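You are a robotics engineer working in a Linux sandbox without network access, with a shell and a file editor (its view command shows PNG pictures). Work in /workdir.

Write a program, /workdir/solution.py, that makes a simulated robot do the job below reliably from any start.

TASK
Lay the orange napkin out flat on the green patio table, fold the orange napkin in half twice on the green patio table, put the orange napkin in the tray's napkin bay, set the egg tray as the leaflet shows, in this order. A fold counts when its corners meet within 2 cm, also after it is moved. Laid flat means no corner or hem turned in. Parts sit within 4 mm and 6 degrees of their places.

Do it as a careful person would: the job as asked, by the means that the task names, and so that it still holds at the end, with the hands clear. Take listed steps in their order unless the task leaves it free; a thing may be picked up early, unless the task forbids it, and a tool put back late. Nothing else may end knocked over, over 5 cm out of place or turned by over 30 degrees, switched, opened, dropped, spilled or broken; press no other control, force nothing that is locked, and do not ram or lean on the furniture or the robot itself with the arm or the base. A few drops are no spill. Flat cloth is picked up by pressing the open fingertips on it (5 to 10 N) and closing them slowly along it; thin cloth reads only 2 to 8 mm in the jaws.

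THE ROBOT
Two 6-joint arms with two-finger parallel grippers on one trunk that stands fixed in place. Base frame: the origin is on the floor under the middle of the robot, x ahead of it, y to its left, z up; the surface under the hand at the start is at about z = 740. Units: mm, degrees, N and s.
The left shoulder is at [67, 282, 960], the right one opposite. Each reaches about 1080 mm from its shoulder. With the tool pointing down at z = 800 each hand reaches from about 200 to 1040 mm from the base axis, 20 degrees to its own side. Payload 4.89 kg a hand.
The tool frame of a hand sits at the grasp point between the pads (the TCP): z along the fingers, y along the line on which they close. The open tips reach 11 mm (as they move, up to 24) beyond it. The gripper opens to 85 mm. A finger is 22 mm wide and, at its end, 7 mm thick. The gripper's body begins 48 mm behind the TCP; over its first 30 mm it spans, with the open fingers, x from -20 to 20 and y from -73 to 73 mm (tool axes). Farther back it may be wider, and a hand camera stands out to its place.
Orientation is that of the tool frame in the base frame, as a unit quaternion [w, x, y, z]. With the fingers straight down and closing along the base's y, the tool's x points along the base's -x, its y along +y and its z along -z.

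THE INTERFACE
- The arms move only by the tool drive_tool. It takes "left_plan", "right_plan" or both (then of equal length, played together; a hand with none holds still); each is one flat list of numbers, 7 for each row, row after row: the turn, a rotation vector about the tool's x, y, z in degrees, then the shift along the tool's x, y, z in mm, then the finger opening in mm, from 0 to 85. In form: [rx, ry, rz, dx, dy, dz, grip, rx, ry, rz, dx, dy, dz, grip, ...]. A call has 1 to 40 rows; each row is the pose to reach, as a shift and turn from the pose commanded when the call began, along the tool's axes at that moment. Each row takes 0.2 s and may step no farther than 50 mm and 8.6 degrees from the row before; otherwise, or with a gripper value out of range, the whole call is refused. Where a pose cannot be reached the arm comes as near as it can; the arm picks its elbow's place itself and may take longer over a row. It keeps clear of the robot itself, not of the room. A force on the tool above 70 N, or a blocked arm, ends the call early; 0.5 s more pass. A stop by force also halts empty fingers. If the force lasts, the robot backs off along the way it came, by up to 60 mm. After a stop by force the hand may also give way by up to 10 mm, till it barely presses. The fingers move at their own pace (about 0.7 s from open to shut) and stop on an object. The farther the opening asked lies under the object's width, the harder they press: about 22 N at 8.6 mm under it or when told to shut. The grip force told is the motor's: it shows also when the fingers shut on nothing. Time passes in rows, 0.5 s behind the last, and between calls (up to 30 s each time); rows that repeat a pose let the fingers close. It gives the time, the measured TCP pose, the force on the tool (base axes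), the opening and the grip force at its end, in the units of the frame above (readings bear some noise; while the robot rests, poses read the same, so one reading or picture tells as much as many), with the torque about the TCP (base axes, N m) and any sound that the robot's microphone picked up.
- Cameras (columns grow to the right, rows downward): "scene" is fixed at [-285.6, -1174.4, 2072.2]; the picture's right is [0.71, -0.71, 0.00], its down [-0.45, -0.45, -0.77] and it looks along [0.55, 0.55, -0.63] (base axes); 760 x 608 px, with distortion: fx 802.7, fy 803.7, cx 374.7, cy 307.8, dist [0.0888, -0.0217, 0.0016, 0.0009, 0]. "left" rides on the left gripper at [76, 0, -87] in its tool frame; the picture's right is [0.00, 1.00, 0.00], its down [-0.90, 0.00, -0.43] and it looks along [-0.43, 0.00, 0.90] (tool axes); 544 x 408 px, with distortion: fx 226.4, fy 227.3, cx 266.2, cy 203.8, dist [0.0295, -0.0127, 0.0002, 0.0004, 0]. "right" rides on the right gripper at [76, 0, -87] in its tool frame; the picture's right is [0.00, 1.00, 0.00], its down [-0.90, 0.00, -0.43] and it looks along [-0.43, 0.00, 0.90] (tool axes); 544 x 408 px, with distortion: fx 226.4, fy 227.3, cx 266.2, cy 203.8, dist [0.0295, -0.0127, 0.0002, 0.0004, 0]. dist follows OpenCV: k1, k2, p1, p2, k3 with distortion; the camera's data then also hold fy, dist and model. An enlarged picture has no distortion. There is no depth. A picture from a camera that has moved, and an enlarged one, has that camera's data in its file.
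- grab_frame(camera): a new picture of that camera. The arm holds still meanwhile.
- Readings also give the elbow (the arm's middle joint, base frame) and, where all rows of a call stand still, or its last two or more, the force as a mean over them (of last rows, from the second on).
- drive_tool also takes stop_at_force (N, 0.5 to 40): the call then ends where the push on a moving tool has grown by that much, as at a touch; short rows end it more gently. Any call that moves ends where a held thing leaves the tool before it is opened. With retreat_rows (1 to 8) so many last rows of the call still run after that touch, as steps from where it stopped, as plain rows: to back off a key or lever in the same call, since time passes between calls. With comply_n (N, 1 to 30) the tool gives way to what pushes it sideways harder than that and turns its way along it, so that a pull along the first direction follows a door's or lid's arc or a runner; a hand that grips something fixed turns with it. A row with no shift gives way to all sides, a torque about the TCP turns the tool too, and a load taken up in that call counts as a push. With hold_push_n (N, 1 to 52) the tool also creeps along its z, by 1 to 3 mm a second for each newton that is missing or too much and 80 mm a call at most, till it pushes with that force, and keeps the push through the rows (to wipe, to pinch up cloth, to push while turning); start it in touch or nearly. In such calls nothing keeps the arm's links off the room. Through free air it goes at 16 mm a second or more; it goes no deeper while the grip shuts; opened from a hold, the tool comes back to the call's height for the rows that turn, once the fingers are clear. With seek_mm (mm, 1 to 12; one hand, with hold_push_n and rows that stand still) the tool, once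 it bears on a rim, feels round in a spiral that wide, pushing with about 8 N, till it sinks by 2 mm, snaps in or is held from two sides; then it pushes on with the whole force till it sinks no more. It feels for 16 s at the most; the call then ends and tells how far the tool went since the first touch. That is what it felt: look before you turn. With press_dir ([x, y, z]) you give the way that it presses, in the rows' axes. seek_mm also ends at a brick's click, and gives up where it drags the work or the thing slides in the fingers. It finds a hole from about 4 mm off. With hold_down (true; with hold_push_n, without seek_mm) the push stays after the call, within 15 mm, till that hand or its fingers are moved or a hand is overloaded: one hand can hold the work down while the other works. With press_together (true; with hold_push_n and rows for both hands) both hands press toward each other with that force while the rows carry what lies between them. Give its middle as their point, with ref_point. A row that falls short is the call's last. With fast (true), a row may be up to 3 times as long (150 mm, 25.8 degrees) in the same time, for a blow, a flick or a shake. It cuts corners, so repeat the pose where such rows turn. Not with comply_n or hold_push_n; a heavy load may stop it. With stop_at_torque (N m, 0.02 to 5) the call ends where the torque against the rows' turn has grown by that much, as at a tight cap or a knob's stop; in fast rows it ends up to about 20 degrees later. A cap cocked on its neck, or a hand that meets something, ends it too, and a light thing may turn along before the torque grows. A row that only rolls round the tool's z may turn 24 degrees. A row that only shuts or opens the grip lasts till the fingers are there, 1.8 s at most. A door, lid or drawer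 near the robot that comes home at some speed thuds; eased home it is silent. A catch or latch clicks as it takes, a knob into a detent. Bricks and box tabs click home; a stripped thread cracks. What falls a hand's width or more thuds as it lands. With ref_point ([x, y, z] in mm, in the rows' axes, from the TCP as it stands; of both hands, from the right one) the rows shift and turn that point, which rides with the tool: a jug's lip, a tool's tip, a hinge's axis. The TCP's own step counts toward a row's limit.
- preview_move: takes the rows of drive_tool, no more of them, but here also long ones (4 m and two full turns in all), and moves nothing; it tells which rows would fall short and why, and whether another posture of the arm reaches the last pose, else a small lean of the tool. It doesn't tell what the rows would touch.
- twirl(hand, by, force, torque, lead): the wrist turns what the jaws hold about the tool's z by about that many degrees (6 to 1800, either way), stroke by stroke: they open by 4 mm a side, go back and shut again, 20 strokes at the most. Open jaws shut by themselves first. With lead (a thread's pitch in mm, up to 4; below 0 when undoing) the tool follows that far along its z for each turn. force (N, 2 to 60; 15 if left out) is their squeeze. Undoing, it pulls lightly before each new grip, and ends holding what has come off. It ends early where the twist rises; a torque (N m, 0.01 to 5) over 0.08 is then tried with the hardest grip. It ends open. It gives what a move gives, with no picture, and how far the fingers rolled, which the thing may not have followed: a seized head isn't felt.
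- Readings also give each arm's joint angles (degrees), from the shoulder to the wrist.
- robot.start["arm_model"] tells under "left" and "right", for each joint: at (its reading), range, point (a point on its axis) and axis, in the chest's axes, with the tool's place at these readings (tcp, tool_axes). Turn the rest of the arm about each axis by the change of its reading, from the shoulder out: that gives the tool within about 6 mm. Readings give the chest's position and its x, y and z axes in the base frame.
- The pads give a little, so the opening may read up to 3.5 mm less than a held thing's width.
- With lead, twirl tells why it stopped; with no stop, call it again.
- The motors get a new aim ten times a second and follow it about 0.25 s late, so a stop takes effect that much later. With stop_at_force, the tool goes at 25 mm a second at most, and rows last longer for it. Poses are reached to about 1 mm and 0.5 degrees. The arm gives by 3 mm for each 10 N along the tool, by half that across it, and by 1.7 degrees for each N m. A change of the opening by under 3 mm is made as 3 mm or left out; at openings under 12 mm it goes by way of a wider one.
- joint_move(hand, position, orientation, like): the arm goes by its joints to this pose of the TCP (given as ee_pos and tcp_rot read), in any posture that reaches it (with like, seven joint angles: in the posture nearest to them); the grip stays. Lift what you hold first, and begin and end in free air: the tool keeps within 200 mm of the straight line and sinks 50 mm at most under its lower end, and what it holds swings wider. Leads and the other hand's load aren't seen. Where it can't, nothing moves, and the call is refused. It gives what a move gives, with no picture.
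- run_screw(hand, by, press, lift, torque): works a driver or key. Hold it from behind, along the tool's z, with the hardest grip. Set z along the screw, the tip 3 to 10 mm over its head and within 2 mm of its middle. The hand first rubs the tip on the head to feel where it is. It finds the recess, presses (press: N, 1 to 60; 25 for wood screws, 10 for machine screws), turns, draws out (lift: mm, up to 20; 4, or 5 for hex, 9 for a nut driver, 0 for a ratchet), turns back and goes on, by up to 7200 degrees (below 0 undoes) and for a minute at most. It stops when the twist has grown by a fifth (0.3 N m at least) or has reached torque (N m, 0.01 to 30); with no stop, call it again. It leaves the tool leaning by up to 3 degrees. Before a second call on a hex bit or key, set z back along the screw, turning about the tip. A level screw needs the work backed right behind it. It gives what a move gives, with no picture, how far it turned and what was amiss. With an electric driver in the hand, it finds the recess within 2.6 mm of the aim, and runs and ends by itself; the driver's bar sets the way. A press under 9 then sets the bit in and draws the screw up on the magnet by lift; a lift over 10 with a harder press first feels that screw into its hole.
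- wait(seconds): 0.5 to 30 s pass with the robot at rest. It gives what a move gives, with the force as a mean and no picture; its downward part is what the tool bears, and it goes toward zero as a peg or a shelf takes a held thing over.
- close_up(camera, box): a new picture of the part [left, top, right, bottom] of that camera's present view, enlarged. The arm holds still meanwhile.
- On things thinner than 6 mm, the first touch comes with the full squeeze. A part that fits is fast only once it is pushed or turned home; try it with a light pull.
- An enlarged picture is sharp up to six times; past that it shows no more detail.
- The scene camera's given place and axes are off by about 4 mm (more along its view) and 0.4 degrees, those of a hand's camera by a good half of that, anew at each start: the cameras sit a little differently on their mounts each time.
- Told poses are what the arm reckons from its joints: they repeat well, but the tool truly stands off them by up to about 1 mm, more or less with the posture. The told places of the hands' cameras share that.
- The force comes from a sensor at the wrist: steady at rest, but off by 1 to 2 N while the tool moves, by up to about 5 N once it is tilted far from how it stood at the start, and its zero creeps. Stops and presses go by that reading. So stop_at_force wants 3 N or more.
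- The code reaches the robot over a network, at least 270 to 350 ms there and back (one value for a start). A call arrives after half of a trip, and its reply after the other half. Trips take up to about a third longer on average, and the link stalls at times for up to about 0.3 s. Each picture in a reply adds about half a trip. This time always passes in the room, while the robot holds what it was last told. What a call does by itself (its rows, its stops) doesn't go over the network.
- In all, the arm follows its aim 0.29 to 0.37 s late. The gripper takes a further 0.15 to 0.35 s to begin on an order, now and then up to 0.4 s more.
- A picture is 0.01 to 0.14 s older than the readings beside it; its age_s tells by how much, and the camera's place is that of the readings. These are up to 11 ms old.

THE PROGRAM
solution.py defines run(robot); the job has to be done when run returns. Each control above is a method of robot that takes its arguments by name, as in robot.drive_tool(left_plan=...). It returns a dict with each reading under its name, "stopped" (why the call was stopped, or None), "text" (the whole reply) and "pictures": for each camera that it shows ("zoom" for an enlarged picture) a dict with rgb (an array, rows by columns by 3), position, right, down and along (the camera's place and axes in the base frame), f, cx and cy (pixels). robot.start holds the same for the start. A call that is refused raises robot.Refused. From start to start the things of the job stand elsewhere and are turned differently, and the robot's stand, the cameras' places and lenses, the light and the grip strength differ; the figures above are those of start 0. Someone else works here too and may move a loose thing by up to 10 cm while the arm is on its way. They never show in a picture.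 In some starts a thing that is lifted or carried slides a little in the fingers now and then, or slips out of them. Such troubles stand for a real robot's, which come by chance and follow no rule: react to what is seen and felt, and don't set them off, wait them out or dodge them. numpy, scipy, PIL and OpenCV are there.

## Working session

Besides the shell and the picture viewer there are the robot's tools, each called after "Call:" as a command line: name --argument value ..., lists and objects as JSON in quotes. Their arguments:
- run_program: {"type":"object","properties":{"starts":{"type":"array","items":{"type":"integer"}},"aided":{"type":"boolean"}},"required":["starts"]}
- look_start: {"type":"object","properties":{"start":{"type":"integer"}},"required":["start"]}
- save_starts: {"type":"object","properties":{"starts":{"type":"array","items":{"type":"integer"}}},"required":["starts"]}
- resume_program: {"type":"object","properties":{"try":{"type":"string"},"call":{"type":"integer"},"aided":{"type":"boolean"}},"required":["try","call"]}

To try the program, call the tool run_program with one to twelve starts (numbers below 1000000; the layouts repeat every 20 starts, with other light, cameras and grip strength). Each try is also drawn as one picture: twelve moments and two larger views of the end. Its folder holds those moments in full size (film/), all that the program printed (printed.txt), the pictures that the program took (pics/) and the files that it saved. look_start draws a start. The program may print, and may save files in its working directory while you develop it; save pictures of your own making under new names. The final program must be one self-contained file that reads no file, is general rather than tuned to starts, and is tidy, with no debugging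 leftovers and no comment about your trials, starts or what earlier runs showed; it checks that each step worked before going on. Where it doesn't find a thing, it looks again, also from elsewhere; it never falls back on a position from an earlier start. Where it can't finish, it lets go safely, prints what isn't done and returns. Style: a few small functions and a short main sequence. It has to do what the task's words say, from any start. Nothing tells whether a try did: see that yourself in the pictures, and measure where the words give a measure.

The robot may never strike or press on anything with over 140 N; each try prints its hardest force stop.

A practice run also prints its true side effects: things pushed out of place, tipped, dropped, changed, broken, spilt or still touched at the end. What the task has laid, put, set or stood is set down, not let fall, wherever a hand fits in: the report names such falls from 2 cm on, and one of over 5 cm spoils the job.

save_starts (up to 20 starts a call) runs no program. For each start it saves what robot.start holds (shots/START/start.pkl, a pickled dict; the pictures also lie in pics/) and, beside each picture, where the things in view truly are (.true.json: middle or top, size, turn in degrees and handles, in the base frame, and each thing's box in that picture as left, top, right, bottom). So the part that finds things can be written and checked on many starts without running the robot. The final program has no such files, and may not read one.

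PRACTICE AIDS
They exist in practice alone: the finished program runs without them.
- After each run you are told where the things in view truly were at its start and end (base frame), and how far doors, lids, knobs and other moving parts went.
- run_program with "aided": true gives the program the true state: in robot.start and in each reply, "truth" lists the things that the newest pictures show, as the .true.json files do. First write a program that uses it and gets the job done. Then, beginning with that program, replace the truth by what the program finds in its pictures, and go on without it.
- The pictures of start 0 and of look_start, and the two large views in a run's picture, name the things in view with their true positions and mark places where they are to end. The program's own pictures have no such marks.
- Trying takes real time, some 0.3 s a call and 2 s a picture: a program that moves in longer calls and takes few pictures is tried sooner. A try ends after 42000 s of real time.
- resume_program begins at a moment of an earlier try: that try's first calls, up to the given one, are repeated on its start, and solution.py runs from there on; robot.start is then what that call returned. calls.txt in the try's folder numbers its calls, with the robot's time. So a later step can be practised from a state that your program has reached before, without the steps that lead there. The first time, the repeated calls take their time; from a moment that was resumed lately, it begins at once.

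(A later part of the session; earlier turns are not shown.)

Call:
run_program --starts '[1,3,11,6,5,8,4,7,15,9,14,17]' --aided true

```text
start 1: the program ran to its end; ended at 1195 s after 434 calls; force stops 0; side effects: none; picture: runs/017_start1/film.png
truly, at the start (base frame, mm): orange napkin middle [694.0, -81.0, 756.0], its own corners [[658.0, -47.0, 741.0], [610.0, -135.0, 742.0], [801.0, -84.0, 741.0], [722.0, 0.0, 741.0]], 28% lying open; green patio table top [730.0, -80.0, 740.0], turned -90.0 degrees; tray's napkin bay top [649.0, 258.0, 746.0], turned -90.0 degrees; egg cup middle [533.0, -228.0, 762.0], turned 173.0 degrees; boiled egg middle [456.0, -435.0, 768.0], turned -179.0 degrees; egg cup middle [737.0, -547.0, 762.0], turned -38.0 degrees; boiled egg middle [784.0, -363.0, 768.0], turned -27.0 degrees; salt pot middle [664.0, -261.0, 767.0], turned -60.0 degrees; pepper pot middle [445.0, -353.0, 767.0], turned 97.0 degrees; honey pot middle [779.0, -162.0, 762.0], turned -106.0 degrees; honey pot lid middle [588.0, -435.0, 756.0], turned 102.0 degrees; egg tray middle [588.0, 258.0, 753.0], turned -90.0 degrees; leaflet middle [944.0, -339.0, 873.0], turned -94.0 degrees
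truly, at the end (base frame, mm): orange napkin middle [552.0, -94.0, 755.0], its own corners [[519.0, -51.0, 754.0], [483.0, -142.0, 740.0], [492.0, -63.0, 741.0], [636.0, -71.0, 755.0]], 25% lying open; green patio table top [730.0, -80.0, 740.0], turned -90.0 degrees; tray's napkin bay top [649.0, 258.0, 746.0], turned -90.0 degrees; egg cup middle [517.0, 327.0, 768.0], turned -167.0 degrees; boiled egg middle [517.0, 189.0, 808.0], turned -179.0 degrees; egg cup middle [517.0, 189.0, 768.0], turned -15.0 degrees; boiled egg middle [517.0, 327.0, 808.0], turned -27.0 degrees; salt pot middle [456.0, 297.0, 773.0], turned -15.0 degrees; pepper pot middle [455.0, 218.0, 773.0], turned 137.0 degrees; honey pot middle [511.0, 258.0, 768.0], turned 41.0 degrees; honey pot lid middle [512.0, 258.0, 799.0], turned -166.0 degrees; egg tray middle [588.0, 258.0, 753.0], turned -90.0 degrees; divider board middle [535.0, -813.0, 776.0], turned -90.0 degrees
clear ok; napkin the napkin does not lie flat; tray ok;

start 3: the program ran to its end; ended at 887 s after 332 calls; force stops 0; side effects: none; picture: runs/017_start3/film.png
truly, at the start (base frame, mm): orange napkin middle [667.0, 27.0, 759.0], its own corners [[622.0, 51.0, 741.0], [599.0, -39.0, 741.0], [761.0, 25.0, 741.0], [708.0, 131.0, 741.0]], 25% lying open; green patio table top [780.0, 20.0, 740.0], turned -90.0 degrees; tray's napkin bay top [699.0, 358.0, 746.0], turned -90.0 degrees; egg cup middle [776.0, -159.0, 762.0], turned -156.0 degrees; boiled egg middle [587.0, -211.0, 768.0], turned -97.0 degrees; egg cup middle [736.0, -422.0, 762.0], turned -5.0 degrees; boiled egg middle [479.0, -39.0, 768.0], turned 51.0 degrees; salt pot middle [631.0, -318.0, 767.0], turned -140.0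 degrees; pepper pot middle [666.0, -482.0, 767.0], turned 159.0 degrees; honey pot middle [549.0, -402.0, 762.0], turned -49.0 degrees; honey pot lid middle [701.0, -176.0, 756.0], turned 167.0 degrees; egg tray middle [638.0, 358.0, 753.0], turned -90.0 degrees; divider board middle [585.0, -713.0, 776.0], turned -90.0 degrees; leaflet middle [964.0, -219.0, 873.0], turned -92.0 degrees
truly, at the end (base frame, mm): orange napkin middle [718.0, 367.0, 754.0], its own corners [[653.0, 432.0, 750.0], [656.0, 420.0, 747.0], [663.0, 446.0, 747.0], [655.0, 446.0, 764.0]], 24% lying open; green patio table top [780.0, 20.0, 740.0], turned -90.0 degrees; tray's napkin bay top [699.0, 358.0, 746.0], turned -90.0 degrees; egg cup middle [566.0, 288.0, 768.0], turned 144.0 degrees; boiled egg middle [566.0, 427.0, 808.0], turned -99.0 degrees; egg cup middle [566.0, 427.0, 768.0], turned 73.0 degrees; boiled egg middle [566.0, 288.0, 808.0], turned 50.0 degrees; salt pot middle [631.0, -318.0, 767.0], turned -140.0 degrees; pepper pot middle [666.0, -482.0, 767.0], turned 159.0 degrees; honey pot middle [561.0, 357.0, 768.0], turned 40.0 degrees; honey pot lid middle [757.0, -167.0, 756.0], turned -174.0 degrees; egg tray middle [638.0, 358.0, 753.0], turned -90.0 degrees; divider board middle [585.0, -713.0, 776.0], turned -90.0 degrees; cane plate middle [498.0, -760.0, 757.0], turned -90.0 degrees; grooved shelf board middle [635.0, -760.0, 776.0], turned -90.0 degrees
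clear ok; napkin ok; tray the lid is not to be seen;

start 11: the program ran to its end; ended at 1034 s after 397 calls; force stops 0; side effects: none; picture: runs/017_start11/film.png
truly, at the start (base frame, mm): orange napkin middle [614.0, 145.0, 758.0], its own corners [[578.0, 171.0, 741.0], [535.0, 85.0, 741.0], [713.0, 121.0, 741.0], [654.0, 255.0, 743.0]], 22% lying open; green patio table top [680.0, 70.0, 740.0], turned -90.0 degrees; tray's napkin bay top [599.0, 408.0, 746.0], turned -90.0 degrees; egg cup middle [400.0, -439.0, 762.0], turned -160.0 degrees; boiled egg middle [626.0, -81.0, 768.0], turned -18.0 degrees; egg cup middle [552.0, -403.0, 762.0], turned 151.0 degrees; boiled egg middle [596.0, -262.0, 768.0], turned -19.0 degrees; salt pot middle [396.0, -318.0, 767.0], turned 178.0 degrees; pepper pot middle [645.0, -345.0, 767.0], turned -6.0 degrees; honey pot middle [434.0, -221.0, 762.0], turned 94.0 degrees; honey pot lid middle [723.0, -441.0, 756.0], turned -70.0 degrees; egg tray middle [538.0, 408.0, 753.0], turned -90.0 degrees; leaflet middle [874.0, -112.0, 873.0], turned -86.0 degrees; divider board middle [485.0, -663.0, 776.0], turned -90.0 degrees; roof board middle [635.0, -710.0, 790.0], turned -90.0 degrees; roof board middle [685.0, -710.0, 790.0], turned -90.0 degrees
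truly, at the end (base frame, mm): orange napkin middle [618.0, 397.0, 753.0], its own corners [[550.0, 474.0, 747.0], [593.0, 444.0, 749.0], [561.0, 460.0, 747.0], [537.0, 473.0, 751.0]], 23% lying open; green patio table top [680.0, 70.0, 740.0], turned -90.0 degrees; tray's napkin bay top [599.0, 408.0, 746.0], turned -90.0 degrees; egg cup middle [466.0, 339.0, 768.0], turned -162.0 degrees; boiled egg middle [466.0, 477.0, 808.0], turned 13.0 degrees; egg cup middle [467.0, 477.0, 768.0], turned 151.0 degrees; boiled egg middle [466.0, 339.0, 808.0], turned -19.0 degrees; salt pot middle [403.0, 447.0, 773.0], turned 178.0 degrees; pepper pot middle [405.0, 367.0, 773.0], turned -80.0 degrees; honey pot middle [460.0, 408.0, 768.0], turned -172.0 degrees; honey pot lid middle [460.0, 408.0, 799.0], turned 20.0 degrees; egg tray middle [538.0, 408.0, 753.0], turned -90.0 degrees; divider board middle [485.0, -663.0, 776.0], turned -90.0 degrees; grooved shelf board middle [535.0, -710.0, 776.0], turned -90.0 degrees; cane plate middle [398.0, -710.0, 757.0], turned -90.0 degrees; plain shelf board middle [585.0, -710.0, 776.0], turned -90.0 degrees
clear ok; napkin ok; tray ok;

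start 6: the program ran to its end; ended at 1276 s after 505 calls; force stops 0; side effects: none; picture: runs/017_start6/film.png
truly, at the start (base frame, mm): orange napkin middle [834.0, -14.0, 760.0], its own corners [[801.0, 9.0, 741.0], [784.0, -101.0, 741.0], [921.0, -27.0, 741.0], [938.0, 55.0, 741.0]], 25% lying open; green patio table top [880.0, -80.0, 740.0], turned -90.0 degrees; tray's napkin bay top [799.0, 258.0, 746.0], turned -90.0 degrees; egg cup middle [704.0, -330.0, 762.0], turned -99.0 degrees; boiled egg middle [809.0, -227.0, 768.0], turned -131.0 degrees; egg cup middle [605.0, -270.0, 762.0], turned 107.0 degrees; boiled egg middle [853.0, -513.0, 768.0], turned -166.0 degrees; salt pot middle [578.0, -551.0, 767.0], turned 155.0 degrees; pepper pot middle [923.0, -189.0, 767.0], turned 147.0 degrees; honey pot middle [767.0, -527.0, 762.0], turned 144.0 degrees; honey pot lid middle [701.0, -237.0, 756.0], turned 3.0 degrees; egg tray middle [738.0, 258.0, 753.0], turned -90.0 degrees; divider board middle [685.0, -813.0, 776.0], turned -90.0 degrees
truly, at the end (base frame, mm): orange napkin middle [608.0, -186.0, 744.0], its own corners [[523.0, -270.0, 741.0], [552.0, -236.0, 741.0], [541.0, -250.0, 741.0], [540.0, -257.0, 750.0]], 28% lying open; green patio table top [880.0, -80.0, 740.0], turned -90.0 degrees; tray's napkin bay top [799.0, 258.0, 746.0], turned -90.0 degrees; egg cup middle [666.0, 188.0, 768.0], turned -84.0 degrees; boiled egg middle [666.0, 188.0, 808.0], turned -115.0 degrees; egg cup middle [666.0, 326.0, 768.0], turned 135.0 degrees; boiled egg middle [666.0, 326.0, 808.0], turned -121.0 degrees; salt pot middle [604.0, 297.0, 773.0], turned 155.0 degrees; pepper pot middle [605.0, 217.0, 773.0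], turned 174.0 degrees; honey pot middle [660.0, 256.0, 768.0], turned -126.0 degrees; honey pot lid middle [660.0, 256.0, 799.0], turned 105.0 degrees; egg tray middle [738.0, 258.0, 753.0], turned -90.0 degrees
clear ok; napkin the napkin is not folded and in its bay; tray ok;

start 5: the program ran to its end; ended at 838 s after 333 calls; force stops 0; side effects: none; picture: runs/017_start5/film.png
truly, at the start (base frame, mm): orange napkin middle [646.0, 4.0, 759.0], its own corners [[610.0, 32.0, 741.0], [562.0, -34.0, 741.0], [743.0, -58.0, 741.0], [708.0, 102.0, 741.0]], 26% lying open; green patio table top [780.0, 20.0, 740.0], turned -90.0 degrees; tray's napkin bay top [699.0, 358.0, 746.0], turned -90.0 degrees; egg cup middle [493.0, -505.0, 762.0], turned -146.0 degrees; boiled egg middle [604.0, -144.0, 768.0], turned -85.0 degrees; egg cup middle [577.0, -498.0, 762.0], turned 35.0 degrees; boiled egg middle [710.0, -453.0, 768.0], turned -175.0 degrees; salt pot middle [497.0, -66.0, 767.0], turned -170.0 degrees; pepper pot middle [824.0, -149.0, 767.0], turned -141.0 degrees; honey pot middle [628.0, -399.0, 762.0], turned 0.0 degrees; honey pot lid middle [620.0, -276.0, 756.0], turned -163.0 degrees; egg tray middle [638.0, 358.0, 753.0], turned -90.0 degrees; leaflet middle [978.0, -328.0, 873.0], turned -93.0 degrees
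truly, at the end (base frame, mm): orange napkin middle [710.0, 386.0, 759.0], its own corners [[783.0, 393.0, 748.0], [717.0, 393.0, 747.0], [610.0, 279.0, 756.0], [624.0, 277.0, 752.0]], 24% lying open; green patio table top [780.0, 20.0, 740.0], turned -90.0 degrees; tray's napkin bay top [699.0, 358.0, 746.0], turned -90.0 degrees; egg cup middle [566.0, 288.0, 768.0], turned -116.0 degrees; boiled egg middle [566.0, 427.0, 808.0], turned -85.0 degrees; egg cup middle [566.0, 427.0, 768.0], turned 36.0 degrees; boiled egg middle [566.0, 288.0, 808.0], turned -175.0 degrees; salt pot middle [504.0, 397.0, 773.0], turned -177.0 degrees; pepper pot middle [505.0, 318.0, 773.0], turned -140.0 degrees; honey pot middle [560.0, 357.0, 768.0], turned 90.0 degrees; honey pot lid middle [561.0, 357.0, 799.0], turned -73.0 degrees; egg tray middle [638.0, 358.0, 753.0], turned -90.0 degrees; divider board middle [585.0, -713.0, 776.0], turned -90.0 degrees; cane plate middle [498.0, -760.0, 757.0], turned -90.0 degrees; grooved shelf board middle [635.0, -760.0, 776.0], turned -90.0 degrees
clear ok; napkin ok; tray ok;

start 8: the program ran to its end; ended at 1205 s after 465 calls; force stops 0; side effects: none; picture: runs/017_start8/film.png
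truly, at the start (base frame, mm): orange napkin middle [702.0, 106.0, 760.0], its own corners [[666.0, 139.0, 741.0], [618.0, 57.0, 742.0], [776.0, 68.0, 741.0], [788.0, 201.0, 741.0]], 27% lying open; green patio table top [780.0, 120.0, 740.0], turned -90.0 degrees; tray's napkin bay top [699.0, 458.0, 746.0], turned -90.0 degrees; egg cup middle [637.0, -420.0, 762.0], turned -152.0 degrees; boiled egg middle [573.0, -244.0, 768.0], turned -92.0 degrees; egg cup middle [583.0, -129.0, 762.0], turned 8.0 degrees; boiled egg middle [611.0, -42.0, 768.0], turned 0.0 degrees; salt pot middle [499.0, -23.0, 767.0], turned -25.0 degrees; pepper pot middle [479.0, -130.0, 767.0], turned -6.0 degrees; honey pot middle [511.0, -296.0, 762.0], turned -95.0 degrees; honey pot lid middle [831.0, -302.0, 756.0], turned -8.0 degrees; egg tray middle [638.0, 458.0, 753.0], turned -90.0 degrees
truly, at the end (base frame, mm): orange napkin middle [525.0, 20.0, 746.0], its own corners [[461.0, -38.0, 746.0], [459.0, -52.0, 746.0], [436.0, -57.0, 745.0], [461.0, -27.0, 742.0]], 27% lying open; green patio table top [780.0, 120.0, 740.0], turned -90.0 degrees; tray's napkin bay top [699.0, 458.0, 746.0], turned -90.0 degrees; egg cup middle [566.0, 389.0, 768.0], turned -92.0 degrees; boiled egg middle [565.0, 527.0, 808.0], turned -92.0 degrees; egg cup middle [565.0, 527.0, 768.0], turned -40.0 degrees; boiled egg middle [566.0, 389.0, 808.0], turned -29.0 degrees; salt pot middle [505.0, 497.0, 773.0], turned -10.0 degrees; pepper pot middle [503.0, 418.0, 773.0], turned -6.0 degrees; honey pot middle [560.0, 457.0, 768.0], turned -21.0 degrees; honey pot lid middle [561.0, 459.0, 799.0], turned 81.0 degrees; egg tray middle [638.0, 458.0, 753.0], turned -90.0 degrees; divider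 board middle [585.0, -613.0, 776.0], turned -90.0 degrees; cane plate middle [498.0, -660.0, 757.0], turned -90.0 degrees; grooved shelf board middle [635.0, -660.0, 776.0], turned -90.0 degrees; divider board middle [585.0, -707.0, 776.0], turned -90.0 degrees
clear ok; napkin dev time limit; tray ok;

start 4: the program ran to its end; ended at 1262 s after 476 calls; force stops 0; side effects: none; picture: runs/017_start4/film.png
truly, at the start (base frame, mm): orange napkin middle [736.0, 103.0, 760.0], its own corners [[697.0, 131.0, 741.0], [689.0, 22.0, 741.0], [846.0, 84.0, 741.0], [802.0, 200.0, 763.0]], 23% lying open; green patio table top [830.0, 70.0, 740.0], turned -90.0 degrees; tray's napkin bay top [749.0, 408.0, 746.0], turned -90.0 degrees; egg cup middle [791.0, -369.0, 762.0], turned 26.0 degrees; boiled egg middle [528.0, 5.0, 768.0], turned 37.0 degrees; egg cup middle [581.0, -87.0, 762.0], turned 81.0 degrees; boiled egg middle [616.0, -278.0, 768.0], turned -91.0 degrees; salt pot middle [692.0, -426.0, 767.0], turned 124.0 degrees; pepper pot middle [661.0, -80.0, 767.0], turned -15.0 degrees; honey pot middle [803.0, -82.0, 762.0], turned 123.0 degrees; honey pot lid middle [531.0, -250.0, 756.0], turned 178.0 degrees; egg tray middle [688.0, 408.0, 753.0], turned -90.0 degrees
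truly, at the end (base frame, mm): orange napkin middle [703.0, 62.0, 759.0], its own corners [[696.0, 84.0, 741.0], [585.0, 82.0, 741.0], [676.0, 4.0, 750.0], [676.0, 135.0, 747.0]], 21% lying open; green patio table top [830.0, 70.0, 740.0], turned -90.0 degrees; tray's napkin bay top [749.0, 408.0, 746.0], turned -90.0 degrees; egg cup middle [617.0, 339.0, 768.0], turned 71.0 degrees; boiled egg middle [617.0, 339.0, 808.0], turned -61.0 degrees; egg cup middle [615.0, 476.0, 768.0], turned 65.0 degrees; boiled egg middle [615.0, 476.0, 808.0], turned -90.0 degrees; salt pot middle [554.0, 447.0, 773.0], turned 168.0 degrees; pepper pot middle [554.0, 368.0, 773.0], turned -45.0 degrees; honey pot middle [610.0, 408.0, 768.0], turned -88.0 degrees; honey pot lid middle [609.0, 407.0, 799.0], turned -92.0 degrees; egg tray middle [688.0, 408.0, 753.0], turned -90.0 degrees; divider board middle [635.0, -663.0, 776.0], turned -90.0 degrees; cane plate middle [548.0, -710.0, 757.0], turned -90.0 degrees; grooved shelf board middle [685.0, -710.0, 776.0], turned -90.0 degrees; divider board middle [635.0, -757.0, 776.0], turned -90.0 degrees
clear ok; napkin dev time limit; tray the pepper is not to be seen;

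start 7: the program ran to its end; ended at 1226 s after 440 calls; force stops 1, the hardest at 79 N; side effects: none; picture: runs/017_start7/film.png
truly, at the start (base frame, mm): orange napkin middle [709.0, 138.0, 760.0], its own corners [[697.0, 175.0, 741.0], [626.0, 145.0, 741.0], [784.0, 44.0, 741.0], [802.0, 190.0, 750.0]], 23% lying open; green patio table top [780.0, 120.0, 740.0], turned -90.0 degrees; tray's napkin bay top [699.0, 458.0, 746.0], turned -90.0 degrees; egg cup middle [588.0, -198.0, 762.0], turned -80.0 degrees; boiled egg middle [645.0, -96.0, 760.0], turned -86.0 degrees; egg cup middle [624.0, -50.0, 762.0], turned -111.0 degrees; boiled egg middle [532.0, -69.0, 768.0], turned -165.0 degrees; salt pot middle [575.0, -269.0, 767.0], turned 108.0 degrees; pepper pot middle [503.0, -285.0, 767.0], turned -119.0 degrees; honey pot middle [632.0, -333.0, 762.0], turned -160.0 degrees; honey pot lid middle [767.0, -310.0, 756.0], turned 52.0 degrees; egg tray middle [638.0, 458.0, 753.0], turned -90.0 degrees; leaflet middle [957.0, -229.0, 873.0], turned -98.0 degrees; divider board middle [585.0, -613.0, 776.0], turned -90.0 degrees
truly, at the end (base frame, mm): orange napkin middle [611.0, 119.0, 742.0], its own corners [[764.0, -31.0, 752.0], [462.0, -28.0, 749.0], [460.0, 272.0, 754.0], [750.0, 253.0, 750.0]], 97% lying open; green patio table top [780.0, 120.0, 740.0], turned -90.0 degrees; tray's napkin bay top [699.0, 458.0, 746.0], turned -90.0 degrees; egg cup middle [566.0, 526.0, 768.0], turned -126.0 degrees; boiled egg middle [565.0, 389.0, 808.0], turned 75.0 degrees; egg cup middle [565.0, 389.0, 768.0], turned -50.0 degrees; boiled egg middle [566.0, 526.0, 808.0], turned -165.0 degrees; salt pot middle [504.0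, 498.0, 773.0], turned 107.0 degrees; pepper pot middle [505.0, 417.0, 773.0], turned -119.0 degrees; honey pot middle [559.0, 457.0, 768.0], turned -69.0 degrees; honey pot lid middle [559.0, 457.0, 799.0], turned -159.0 degrees; egg tray middle [638.0, 458.0, 753.0], turned -90.0 degrees; divider board middle [585.0, -613.0, 776.0], turned -90.0 degrees; cane plate middle [498.0, -660.0, 757.0], turned -90.0 degrees; grooved shelf board middle [635.0, -660.0, 776.0], turned -90.0 degrees; divider board middle [585.0, -707.0, 776.0], turned -90.0 degrees
clear ok; napkin dev time limit; tray ok;

start 15: the program ran to its end; ended at 1363 s after 514 calls; force stops 0; side effects: none; picture: runs/017_start15/film.png
truly, at the start (base frame, mm): orange napkin middle [666.0, -14.0, 760.0], its own corners [[644.0, 20.0, 741.0], [566.0, -40.0, 744.0], [734.0, -107.0, 741.0], [784.0, 14.0, 742.0]], 25% lying open; green patio table top [780.0, -30.0, 740.0], turned -90.0 degrees; tray's napkin bay top [699.0, 308.0, 746.0], turned -90.0 degrees; egg cup middle [696.0, -450.0, 762.0], turned 39.0 degrees; boiled egg middle [486.0, -310.0, 768.0], turned 83.0 degrees; egg cup middle [501.0, -234.0, 762.0], turned -178.0 degrees; boiled egg middle [818.0, -223.0, 768.0], turned -53.0 degrees; salt pot middle [560.0, -578.0, 767.0], turned 150.0 degrees; pepper pot middle [469.0, -105.0, 767.0], turned 42.0 degrees; honey pot middle [558.0, -463.0, 762.0], turned 177.0 degrees; honey pot lid middle [830.0, -358.0, 756.0], turned 78.0 degrees; egg tray middle [638.0, 308.0, 753.0], turned -90.0 degrees
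truly, at the end (base frame, mm): orange napkin middle [712.0, 314.0, 758.0], its own corners [[726.0, 340.0, 772.0], [637.0, 265.0, 747.0], [780.0, 253.0, 755.0], [778.0, 275.0, 754.0]], 25% lying open; green patio table top [780.0, -30.0, 740.0], turned -90.0 degrees; tray's napkin bay top [700.0, 308.0, 746.0], turned -90.0 degrees; egg cup middle [568.0, 240.0, 768.0], turned 24.0 degrees; boiled egg middle [566.0, 378.0, 808.0], turned 37.0 degrees; egg cup middle [566.0, 377.0, 768.0], turned -169.0 degrees; boiled egg middle [568.0, 240.0, 808.0], turned -134.0 degrees; salt pot middle [506.0, 348.0, 773.0], turned -135.0 degrees; pepper pot middle [506.0, 268.0, 773.0], turned 45.0 degrees; honey pot middle [562.0, 307.0, 768.0], turned -90.0 degrees; honey pot lid middle [562.0, 306.0, 799.0], turned 168.0 degrees; egg tray middle [639.0, 308.0, 753.0], turned -90.0 degrees; divider board middle [585.0, -763.0, 776.0], turned -90.0 degrees
clear ok; napkin ok; tray ok;

start 9: the program ran to its end; ended at 1091 s after 409 calls; force stops 0; side effects: none; picture: runs/017_start9/film.png
truly, at the start (base frame, mm): orange napkin middle [802.0, 105.0, 759.0], its own corners [[771.0, 142.0, 741.0], [744.0, 42.0, 741.0], [854.0, 83.0, 745.0], [826.0, 196.0, 741.0]], 23% lying open; green patio table top [830.0, 70.0, 740.0], turned -90.0 degrees; tray's napkin bay top [749.0, 408.0, 746.0], turned -90.0 degrees; egg cup middle [595.0, -169.0, 762.0], turned -101.0 degrees; boiled egg middle [743.0, -139.0, 768.0], turned 28.0 degrees; egg cup middle [819.0, -340.0, 762.0], turned 116.0 degrees; boiled egg middle [562.0, -243.0, 768.0], turned 174.0 degrees; salt pot middle [582.0, -77.0, 767.0], turned -130.0 degrees; pepper pot middle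 [867.0, -211.0, 767.0], turned -84.0 degrees; honey pot middle [763.0, -425.0, 762.0], turned -169.0 degrees; honey pot lid middle [692.0, -275.0, 756.0], turned -159.0 degrees; egg tray middle [688.0, 408.0, 753.0], turned -90.0 degrees
truly, at the end (base frame, mm): orange napkin middle [746.0, 433.0, 755.0], its own corners [[653.0, 374.0, 763.0], [651.0, 371.0, 747.0], [659.0, 386.0, 747.0], [670.0, 387.0, 747.0]], 24% lying open; green patio table top [830.0, 70.0, 740.0], turned -90.0 degrees; tray's napkin bay top [749.0, 408.0, 746.0], turned -90.0 degrees; egg cup middle [616.0, 475.0, 768.0], turned 137.0 degrees; boiled egg middle [615.0, 337.0, 808.0], turned 44.0 degrees; egg cup middle [615.0, 337.0, 768.0], turned -167.0 degrees; boiled egg middle [616.0, 475.0, 808.0], turned 174.0 degrees; salt pot middle [554.0, 447.0, 773.0], turned -133.0 degrees; pepper pot middle [555.0, 368.0, 773.0], turned -84.0 degrees; honey pot middle [610.0, 407.0, 768.0], turned -79.0 degrees; honey pot lid middle [611.0, 406.0, 799.0], turned -70.0 degrees; egg tray middle [688.0, 408.0, 753.0], turned -90.0 degrees; divider board middle [635.0, -663.0, 776.0], turned -90.0 degrees; cane plate middle [548.0, -710.0, 757.0], turned -90.0 degrees; grooved shelf board middle [685.0, -710.0, 776.0], turned -90.0 degrees; divider board middle [635.0, -757.0, 776.0], turned -90.0 degrees
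clear ok; napkin ok; tray ok;

start 14: the program ran to its end; ended at 1081 s after 440 calls; force stops 0; side effects: none; picture: runs/017_start14/film.png
truly, at the start (base frame, mm): orange napkin middle [737.0, 74.0, 760.0], its own corners [[698.0, 83.0, 741.0], [657.0, 7.0, 747.0], [838.0, 45.0, 741.0], [806.0, 183.0, 741.0]], 28% lying open; green patio table top [830.0, 20.0, 740.0], turned -90.0 degrees; tray's napkin bay top [749.0, 358.0, 746.0], turned -90.0 degrees; egg cup middle [723.0, -135.0, 762.0], turned -6.0 degrees; boiled egg middle [852.0, -178.0, 768.0], turned 89.0 degrees; egg cup middle [554.0, -434.0, 762.0], turned -126.0 degrees; boiled egg middle [741.0, -309.0, 768.0], turned 41.0 degrees; salt pot middle [588.0, -156.0, 767.0], turned 65.0 degrees; pepper pot middle [720.0, -238.0, 767.0], turned -15.0 degrees; honey pot middle [548.0, -303.0, 762.0], turned 158.0 degrees; honey pot lid middle [625.0, -225.0, 756.0], turned 52.0 degrees; egg tray middle [688.0, 358.0, 753.0], turned -90.0 degrees
truly, at the end (base frame, mm): orange napkin middle [751.0, 369.0, 755.0], its own corners [[669.0, 296.0, 747.0], [679.0, 311.0, 747.0], [683.0, 297.0, 754.0], [672.0, 296.0, 754.0]], 23% lying open; green patio table top [830.0, 20.0, 740.0], turned -90.0 degrees; tray's napkin bay top [749.0, 357.0, 746.0], turned -90.0 degrees; egg cup middle [616.0, 289.0, 768.0], turned -7.0 degrees; boiled egg middle [616.0, 289.0, 808.0], turned 59.0 degrees; egg cup middle [616.0, 426.0, 768.0], turned -126.0 degrees; boiled egg middle [616.0, 426.0, 808.0], turned 42.0 degrees; salt pot middle [554.0, 398.0, 773.0], turned 75.0 degrees; pepper pot middle [556.0, 326.0, 770.0], turned 5.0 degrees; honey pot middle [610.0, 357.0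, 768.0], turned -115.0 degrees; honey pot lid middle [610.0, 356.0, 799.0], turned 162.0 degrees; egg tray middle [688.0, 357.0, 753.0], turned -90.0 degrees; divider board middle [635.0, -713.0, 776.0], turned -90.0 degrees; cane plate middle [548.0, -760.0, 757.0], turned -90.0 degrees
clear ok; napkin ok; tray the pepper could not be picked up;

start 17: the program ran to its end; ended at 937 s after 376 calls; force stops 0; side effects: none; picture: runs/017_start17/film.png
truly, at the start (base frame, mm): orange napkin middle [636.0, 153.0, 759.0], its own corners [[610.0, 189.0, 741.0], [553.0, 126.0, 741.0], [717.0, 112.0, 741.0], [755.0, 203.0, 741.0]], 25% lying open; green patio table top [780.0, 120.0, 740.0], turned -90.0 degrees; tray's napkin bay top [699.0, 458.0, 746.0], turned -90.0 degrees; egg cup middle [626.0, -105.0, 762.0], turned -50.0 degrees; boiled egg middle [821.0, -56.0, 768.0], turned -176.0 degrees; egg cup middle [648.0, -284.0, 762.0], turned 166.0 degrees; boiled egg middle [663.0, -30.0, 768.0], turned -175.0 degrees; salt pot middle [571.0, -293.0, 767.0], turned 39.0 degrees; pepper pot middle [831.0, -165.0, 767.0], turned 12.0 degrees; honey pot middle [518.0, -84.0, 762.0], turned 71.0 degrees; honey pot lid middle [612.0, -194.0, 756.0], turned -117.0 degrees; egg tray middle [638.0, 458.0, 753.0], turned -90.0 degrees; leaflet middle [994.0, -210.0, 873.0], turned -96.0 degrees
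truly, at the end (base frame, mm): orange napkin middle [705.0, 490.0, 757.0], its own corners [[653.0, 393.0, 754.0], [754.0, 531.0, 784.0], [616.0, 428.0, 747.0], [624.0, 434.0, 750.0]], 23% lying open; green patio table top [780.0, 120.0, 740.0], turned -90.0 degrees; tray's napkin bay top [699.0, 458.0, 746.0], turned -90.0 degrees; egg cup middle [566.0, 526.0, 768.0], turned -75.0 degrees; boiled egg middle [566.0, 526.0, 808.0], turned -142.0 degrees; egg cup middle [565.0, 388.0, 768.0], turned 165.0 degrees; boiled egg middle [565.0, 388.0, 808.0], turned -175.0 degrees; salt pot middle [504.0, 497.0, 773.0], turned 42.0 degrees; pepper pot middle [504.0, 417.0, 773.0], turned 14.0 degrees; honey pot middle [559.0, 458.0, 768.0], turned 161.0 degrees; honey pot lid middle [559.0, 459.0, 799.0], turned -26.0 degrees; egg tray middle [638.0, 458.0, 753.0], turned -90.0 degrees; divider board middle [585.0, -613.0, 776.0], turned -90.0 degrees; cane plate middle [498.0, -660.0, 757.0], turned -90.0 degrees; grooved shelf board middle [635.0, -660.0, 776.0], turned -90.0 degrees; divider board middle [585.0, -707.0, 776.0], turned -90.0 degrees
clear ok; napkin ok; tray ok;
```

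```bash
cd /workdir && ls runs | grep 017 && cat lg.py && for s in 1 3 11 6 5 8 4 7 15 9 14 17; do echo "== $s"; grep -E "^start|sheet|UNFINISHED|tail |neighbour" runs/017_start$s/log.txt | cut -c1-110 | awk '{printf "%s\n",$0}' | grep -E "start|sheet|UNF" | awk '{ if ($1=="sheet") printf "%s%s a%s g%s b%s | ", $2,$3,$5,$7,$9; else print }'; echo; done
```

```text
017_start1
017_start11
017_start14
017_start15
017_start17
017_start3
017_start4
017_start5
017_start6
017_start7
017_start8
017_start9
#!/usr/bin/env python
"""lg.py run from to : compact log"""
import sys,re
run,a,b=sys.argv[1],int(sys.argv[2]),int(sys.argv[3]); n=0; skip=sys.argv[4] if len(sys.argv)>4 else None
for l in open(f'/workdir/runs/{run}/log.txt'):
    m=re.match(r'#(\d+)',l)
    if m: n=int(m[1])
    if a<=n<=b and not (skip and re.search(skip,l)):
        l=re.sub(r'[LR]\[4(29|30|31)\.\d, -?4(79|80|81)\.\d, 10(5[789]|6[01])\.\d\] F\S+ \S+ \S+ w\S+ g\S+','',l)
        l=re.sub(r' r=\d+','',l).replace(', ',',').replace('stopped in row ','row').replace(' (left hand)','').replace(' (right hand)','')
        print(re.sub(r' +',' ',l).rstrip()[:210])
== 1
start 1 [730. -80. 740.] ((0, 1), 1, 0)
[216,170] a0.281 g47 b41 | [240,139] a0.238 g49 b40 | [224,150] a0.262 g54 b50 | [259,130] a0.233 g63 b59 | [251,134] a0.234 g61 b53 | [253,134] a0.237 g62 b56 | [248,135] a0.235 g58 b49 | [242,136] a0.233 g53 b45 | [238,137] a0.231 g51 b45 | [227,130] a0.216 g51 b48 | [221,150] a0.23 g55 b41 | [184,206] a0.261 g68 b39 | UNFINISHED the napkin does not lie flat

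== 3
start 3 [780.  20. 740.] ((0, 1), 1, 0)
[202,168] a0.25 g47 b28 | [301,284] a0.713 g58 b10 | [245,144] a0.235 g76 b64 | [318,356] a0.83 g88 b14 | [308,319] a0.963 g10 b6 | [319,319] a0.979 g9 b6 | [161,323] a0.503 g6 b5 | [167,174] a0.272 g22 b22 | [171,146] a0.227 g12 b10 | UNFINISHED the lid is not to be seen

== 11
start 11 [680.  70. 740.] ((0, 1), 1, 0)
[185,193] a0.224 g60 b26 | [320,292] a0.911 g9 b5 | [321,294] a0.917 g10 b6 | [126,387] a0.343 g47 b33 | [126,387] a0.343 g47 b33 | [126,389] a0.344 g47 b34 | [320,320] a0.985 g15 b4 | [320,320] a0.993 g8 b3 | [161,325] a0.506 g8 b7 | [164,170] a0.267 g15 b12 | [162,154] a0.221 g30 b26 | 
== 6
start 6 [880. -80. 740.] ((-1, -1), 0, -135)
[188,168] a0.242 g50 b50 | [322,321] a0.993 g18 b14 | [323,320] a1.004 g14 b13 | [319,322] a1.0 g14 b10 | [321,323] a1.007 g12 b8 | [165,327] a0.517 g15 b15 | [185,174] a0.29 g18 b17 | [185,174] a0.292 g18 b17 | [188,174] a0.234 g54 b35 | [196,171] a0.233 g56 b40 | [325,321] a0.996 g20 b11 | [325,319] a1.001 g14 b9 | [161,324] a0.508 g8 b6 | [182,174] a0.28 g25 b25 | UNFINISHED the napkin is not folded and in its bay

== 5
start 5 [780.  20. 740.] ((-1, -1), 0, -135)
[204,183] a0.254 g57 b44 | [320,317] a0.967 g15 b13 | [326,318] a0.979 g16 b11 | [161,328] a0.492 g11 b7 | [169,175] a0.27 g17 b16 | [125,256] a0.23 g50 b36 | 
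== 8
start 8 [780. 120. 740.] ((-1, -1), 0, -135)
[204,186] a0.259 g70 b49 | [315,315] a0.965 g15 b11 | [317,315] a0.971 g8 b6 | [159,324] a0.492 g13 b8 | [177,208] a0.315 g20 b9 | [177,208] a0.315 g22 b9 | [187,133] a0.188 g46 b44 | [213,151] a0.225 g40 b34 | [165,189] a0.23 g49 b49 | [315,314] a0.93 g21 b11 | [322,312] a0.939 g22 b10 | [303,312] a0.879 g15 b6 | [312,314] a0.925 g18 b7 | [308,313] a0.938 g8 b5 | [316,316] a0.947 g14 b4 | [160,322] a0.48 g13 b6 | UNFINISHED dev time limit

== 4
start 4 [830.  70. 740.] ((-1, 0), 0, 180)
[190,166] a0.215 g43 b43 | [320,262] a0.783 g20 b6 | [310,312] a0.898 g18 b6 | [308,309] a0.892 g21 b7 | [311,317] a0.961 g9 b5 | [317,318] a0.974 g9 b5 | [158,326] a0.486 g15 b7 | [169,170] a0.263 g25 b25 | [170,170] a0.263 g26 b26 | [158,137] a0.179 g29 b27 | [175,131] a0.176 g33 b33 | [125,155] a0.137 g56 b51 | [243,146] a0.243 g60 b42 | UNFINISHED dev time limit
UNFINISHED the pepper is not to be seen

== 7
start 7 [780. 120. 740.] ((-1, 0), 0, 180)
[202,170] a0.226 g57 b34 | [296,319] a0.855 g31 b4 | [317,318] a0.995 g12 b12 | [319,319] a1.0 g9 b9 | [265,171] a0.32 g74 b72 | [265,171] a0.32 g73 b72 | [272,163] a0.267 g93 b66 | [273,159] a0.271 g95 b94 | [263,168] a0.275 g89 b60 | [267,166] a0.279 g89 b66 | [200,152] a0.212 g65 b60 | [238,168] a0.254 g62 b34 | [309,327] a0.581 g191 b81 | UNFINISHED dev time limit

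== 15
start 15 [780. -30. 740.] ((-1, 0), 0, 180)
[183,168] a0.239 g36 b30 | [184,171] a0.238 g41 b38 | [183,173] a0.234 g41 b37 | [307,313] a0.921 g15 b4 | [317,312] a0.94 g10 b4 | [305,314] a0.946 g5 b3 | [316,315] a0.964 g5 b3 | [158,320] a0.492 g6 b3 | [164,175] a0.256 g29 b27 | [164,175] a0.256 g29 b27 | [186,145] a0.207 g49 b29 | [314,315] a0.963 g12 b7 | [318,315] a0.977 g9 b8 | [161,323] a0.492 g11 b4 | [171,170] a0.271 g19 b19 | [181,173] a0.233 g50 b35 | 
== 9
start 9 [830.  70. 740.] ((1, 1), 1, 45)
[176,191] a0.234 g64 b52 | [245,107] a0.181 g60 b60 | [235,152] a0.264 g52 b41 | [287,141] a0.263 g61 b47 | [211,134] a0.202 g42 b39 | [319,312] a0.886 g31 b10 | [318,311] a0.896 g29 b9 | [314,316] a0.971 g10 b7 | [323,318] a0.986 g10 b4 | [159,328] a0.497 g13 b9 | [174,170] a0.269 g18 b18 | [157,162] a0.225 g15 b13 | 
== 14
start 14 [830.  20. 740.] ((1, 1), 1, 45)
[207,182] a0.269 g60 b46 | [302,318] a0.823 g48 b24 | [309,320] a0.975 g9 b8 | [315,319] a0.983 g8 b7 | [165,327] a0.498 g17 b9 | [164,166] a0.26 g9 b8 | [152,163] a0.225 g16 b9 | UNFINISHED the pepper could not be picked up

== 17
start 17 [780. 120. 740.] ((1, 1), 1, 45)
[204,163] a0.254 g41 b24 | [317,319] a0.983 g29 b26 | [320,318] a0.991 g11 b11 | [322,318] a0.992 g10 b7 | [162,329] a0.501 g12 b7 | [164,179] a0.264 g24 b18 | [149,185] a0.215 g39 b27 | 
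```

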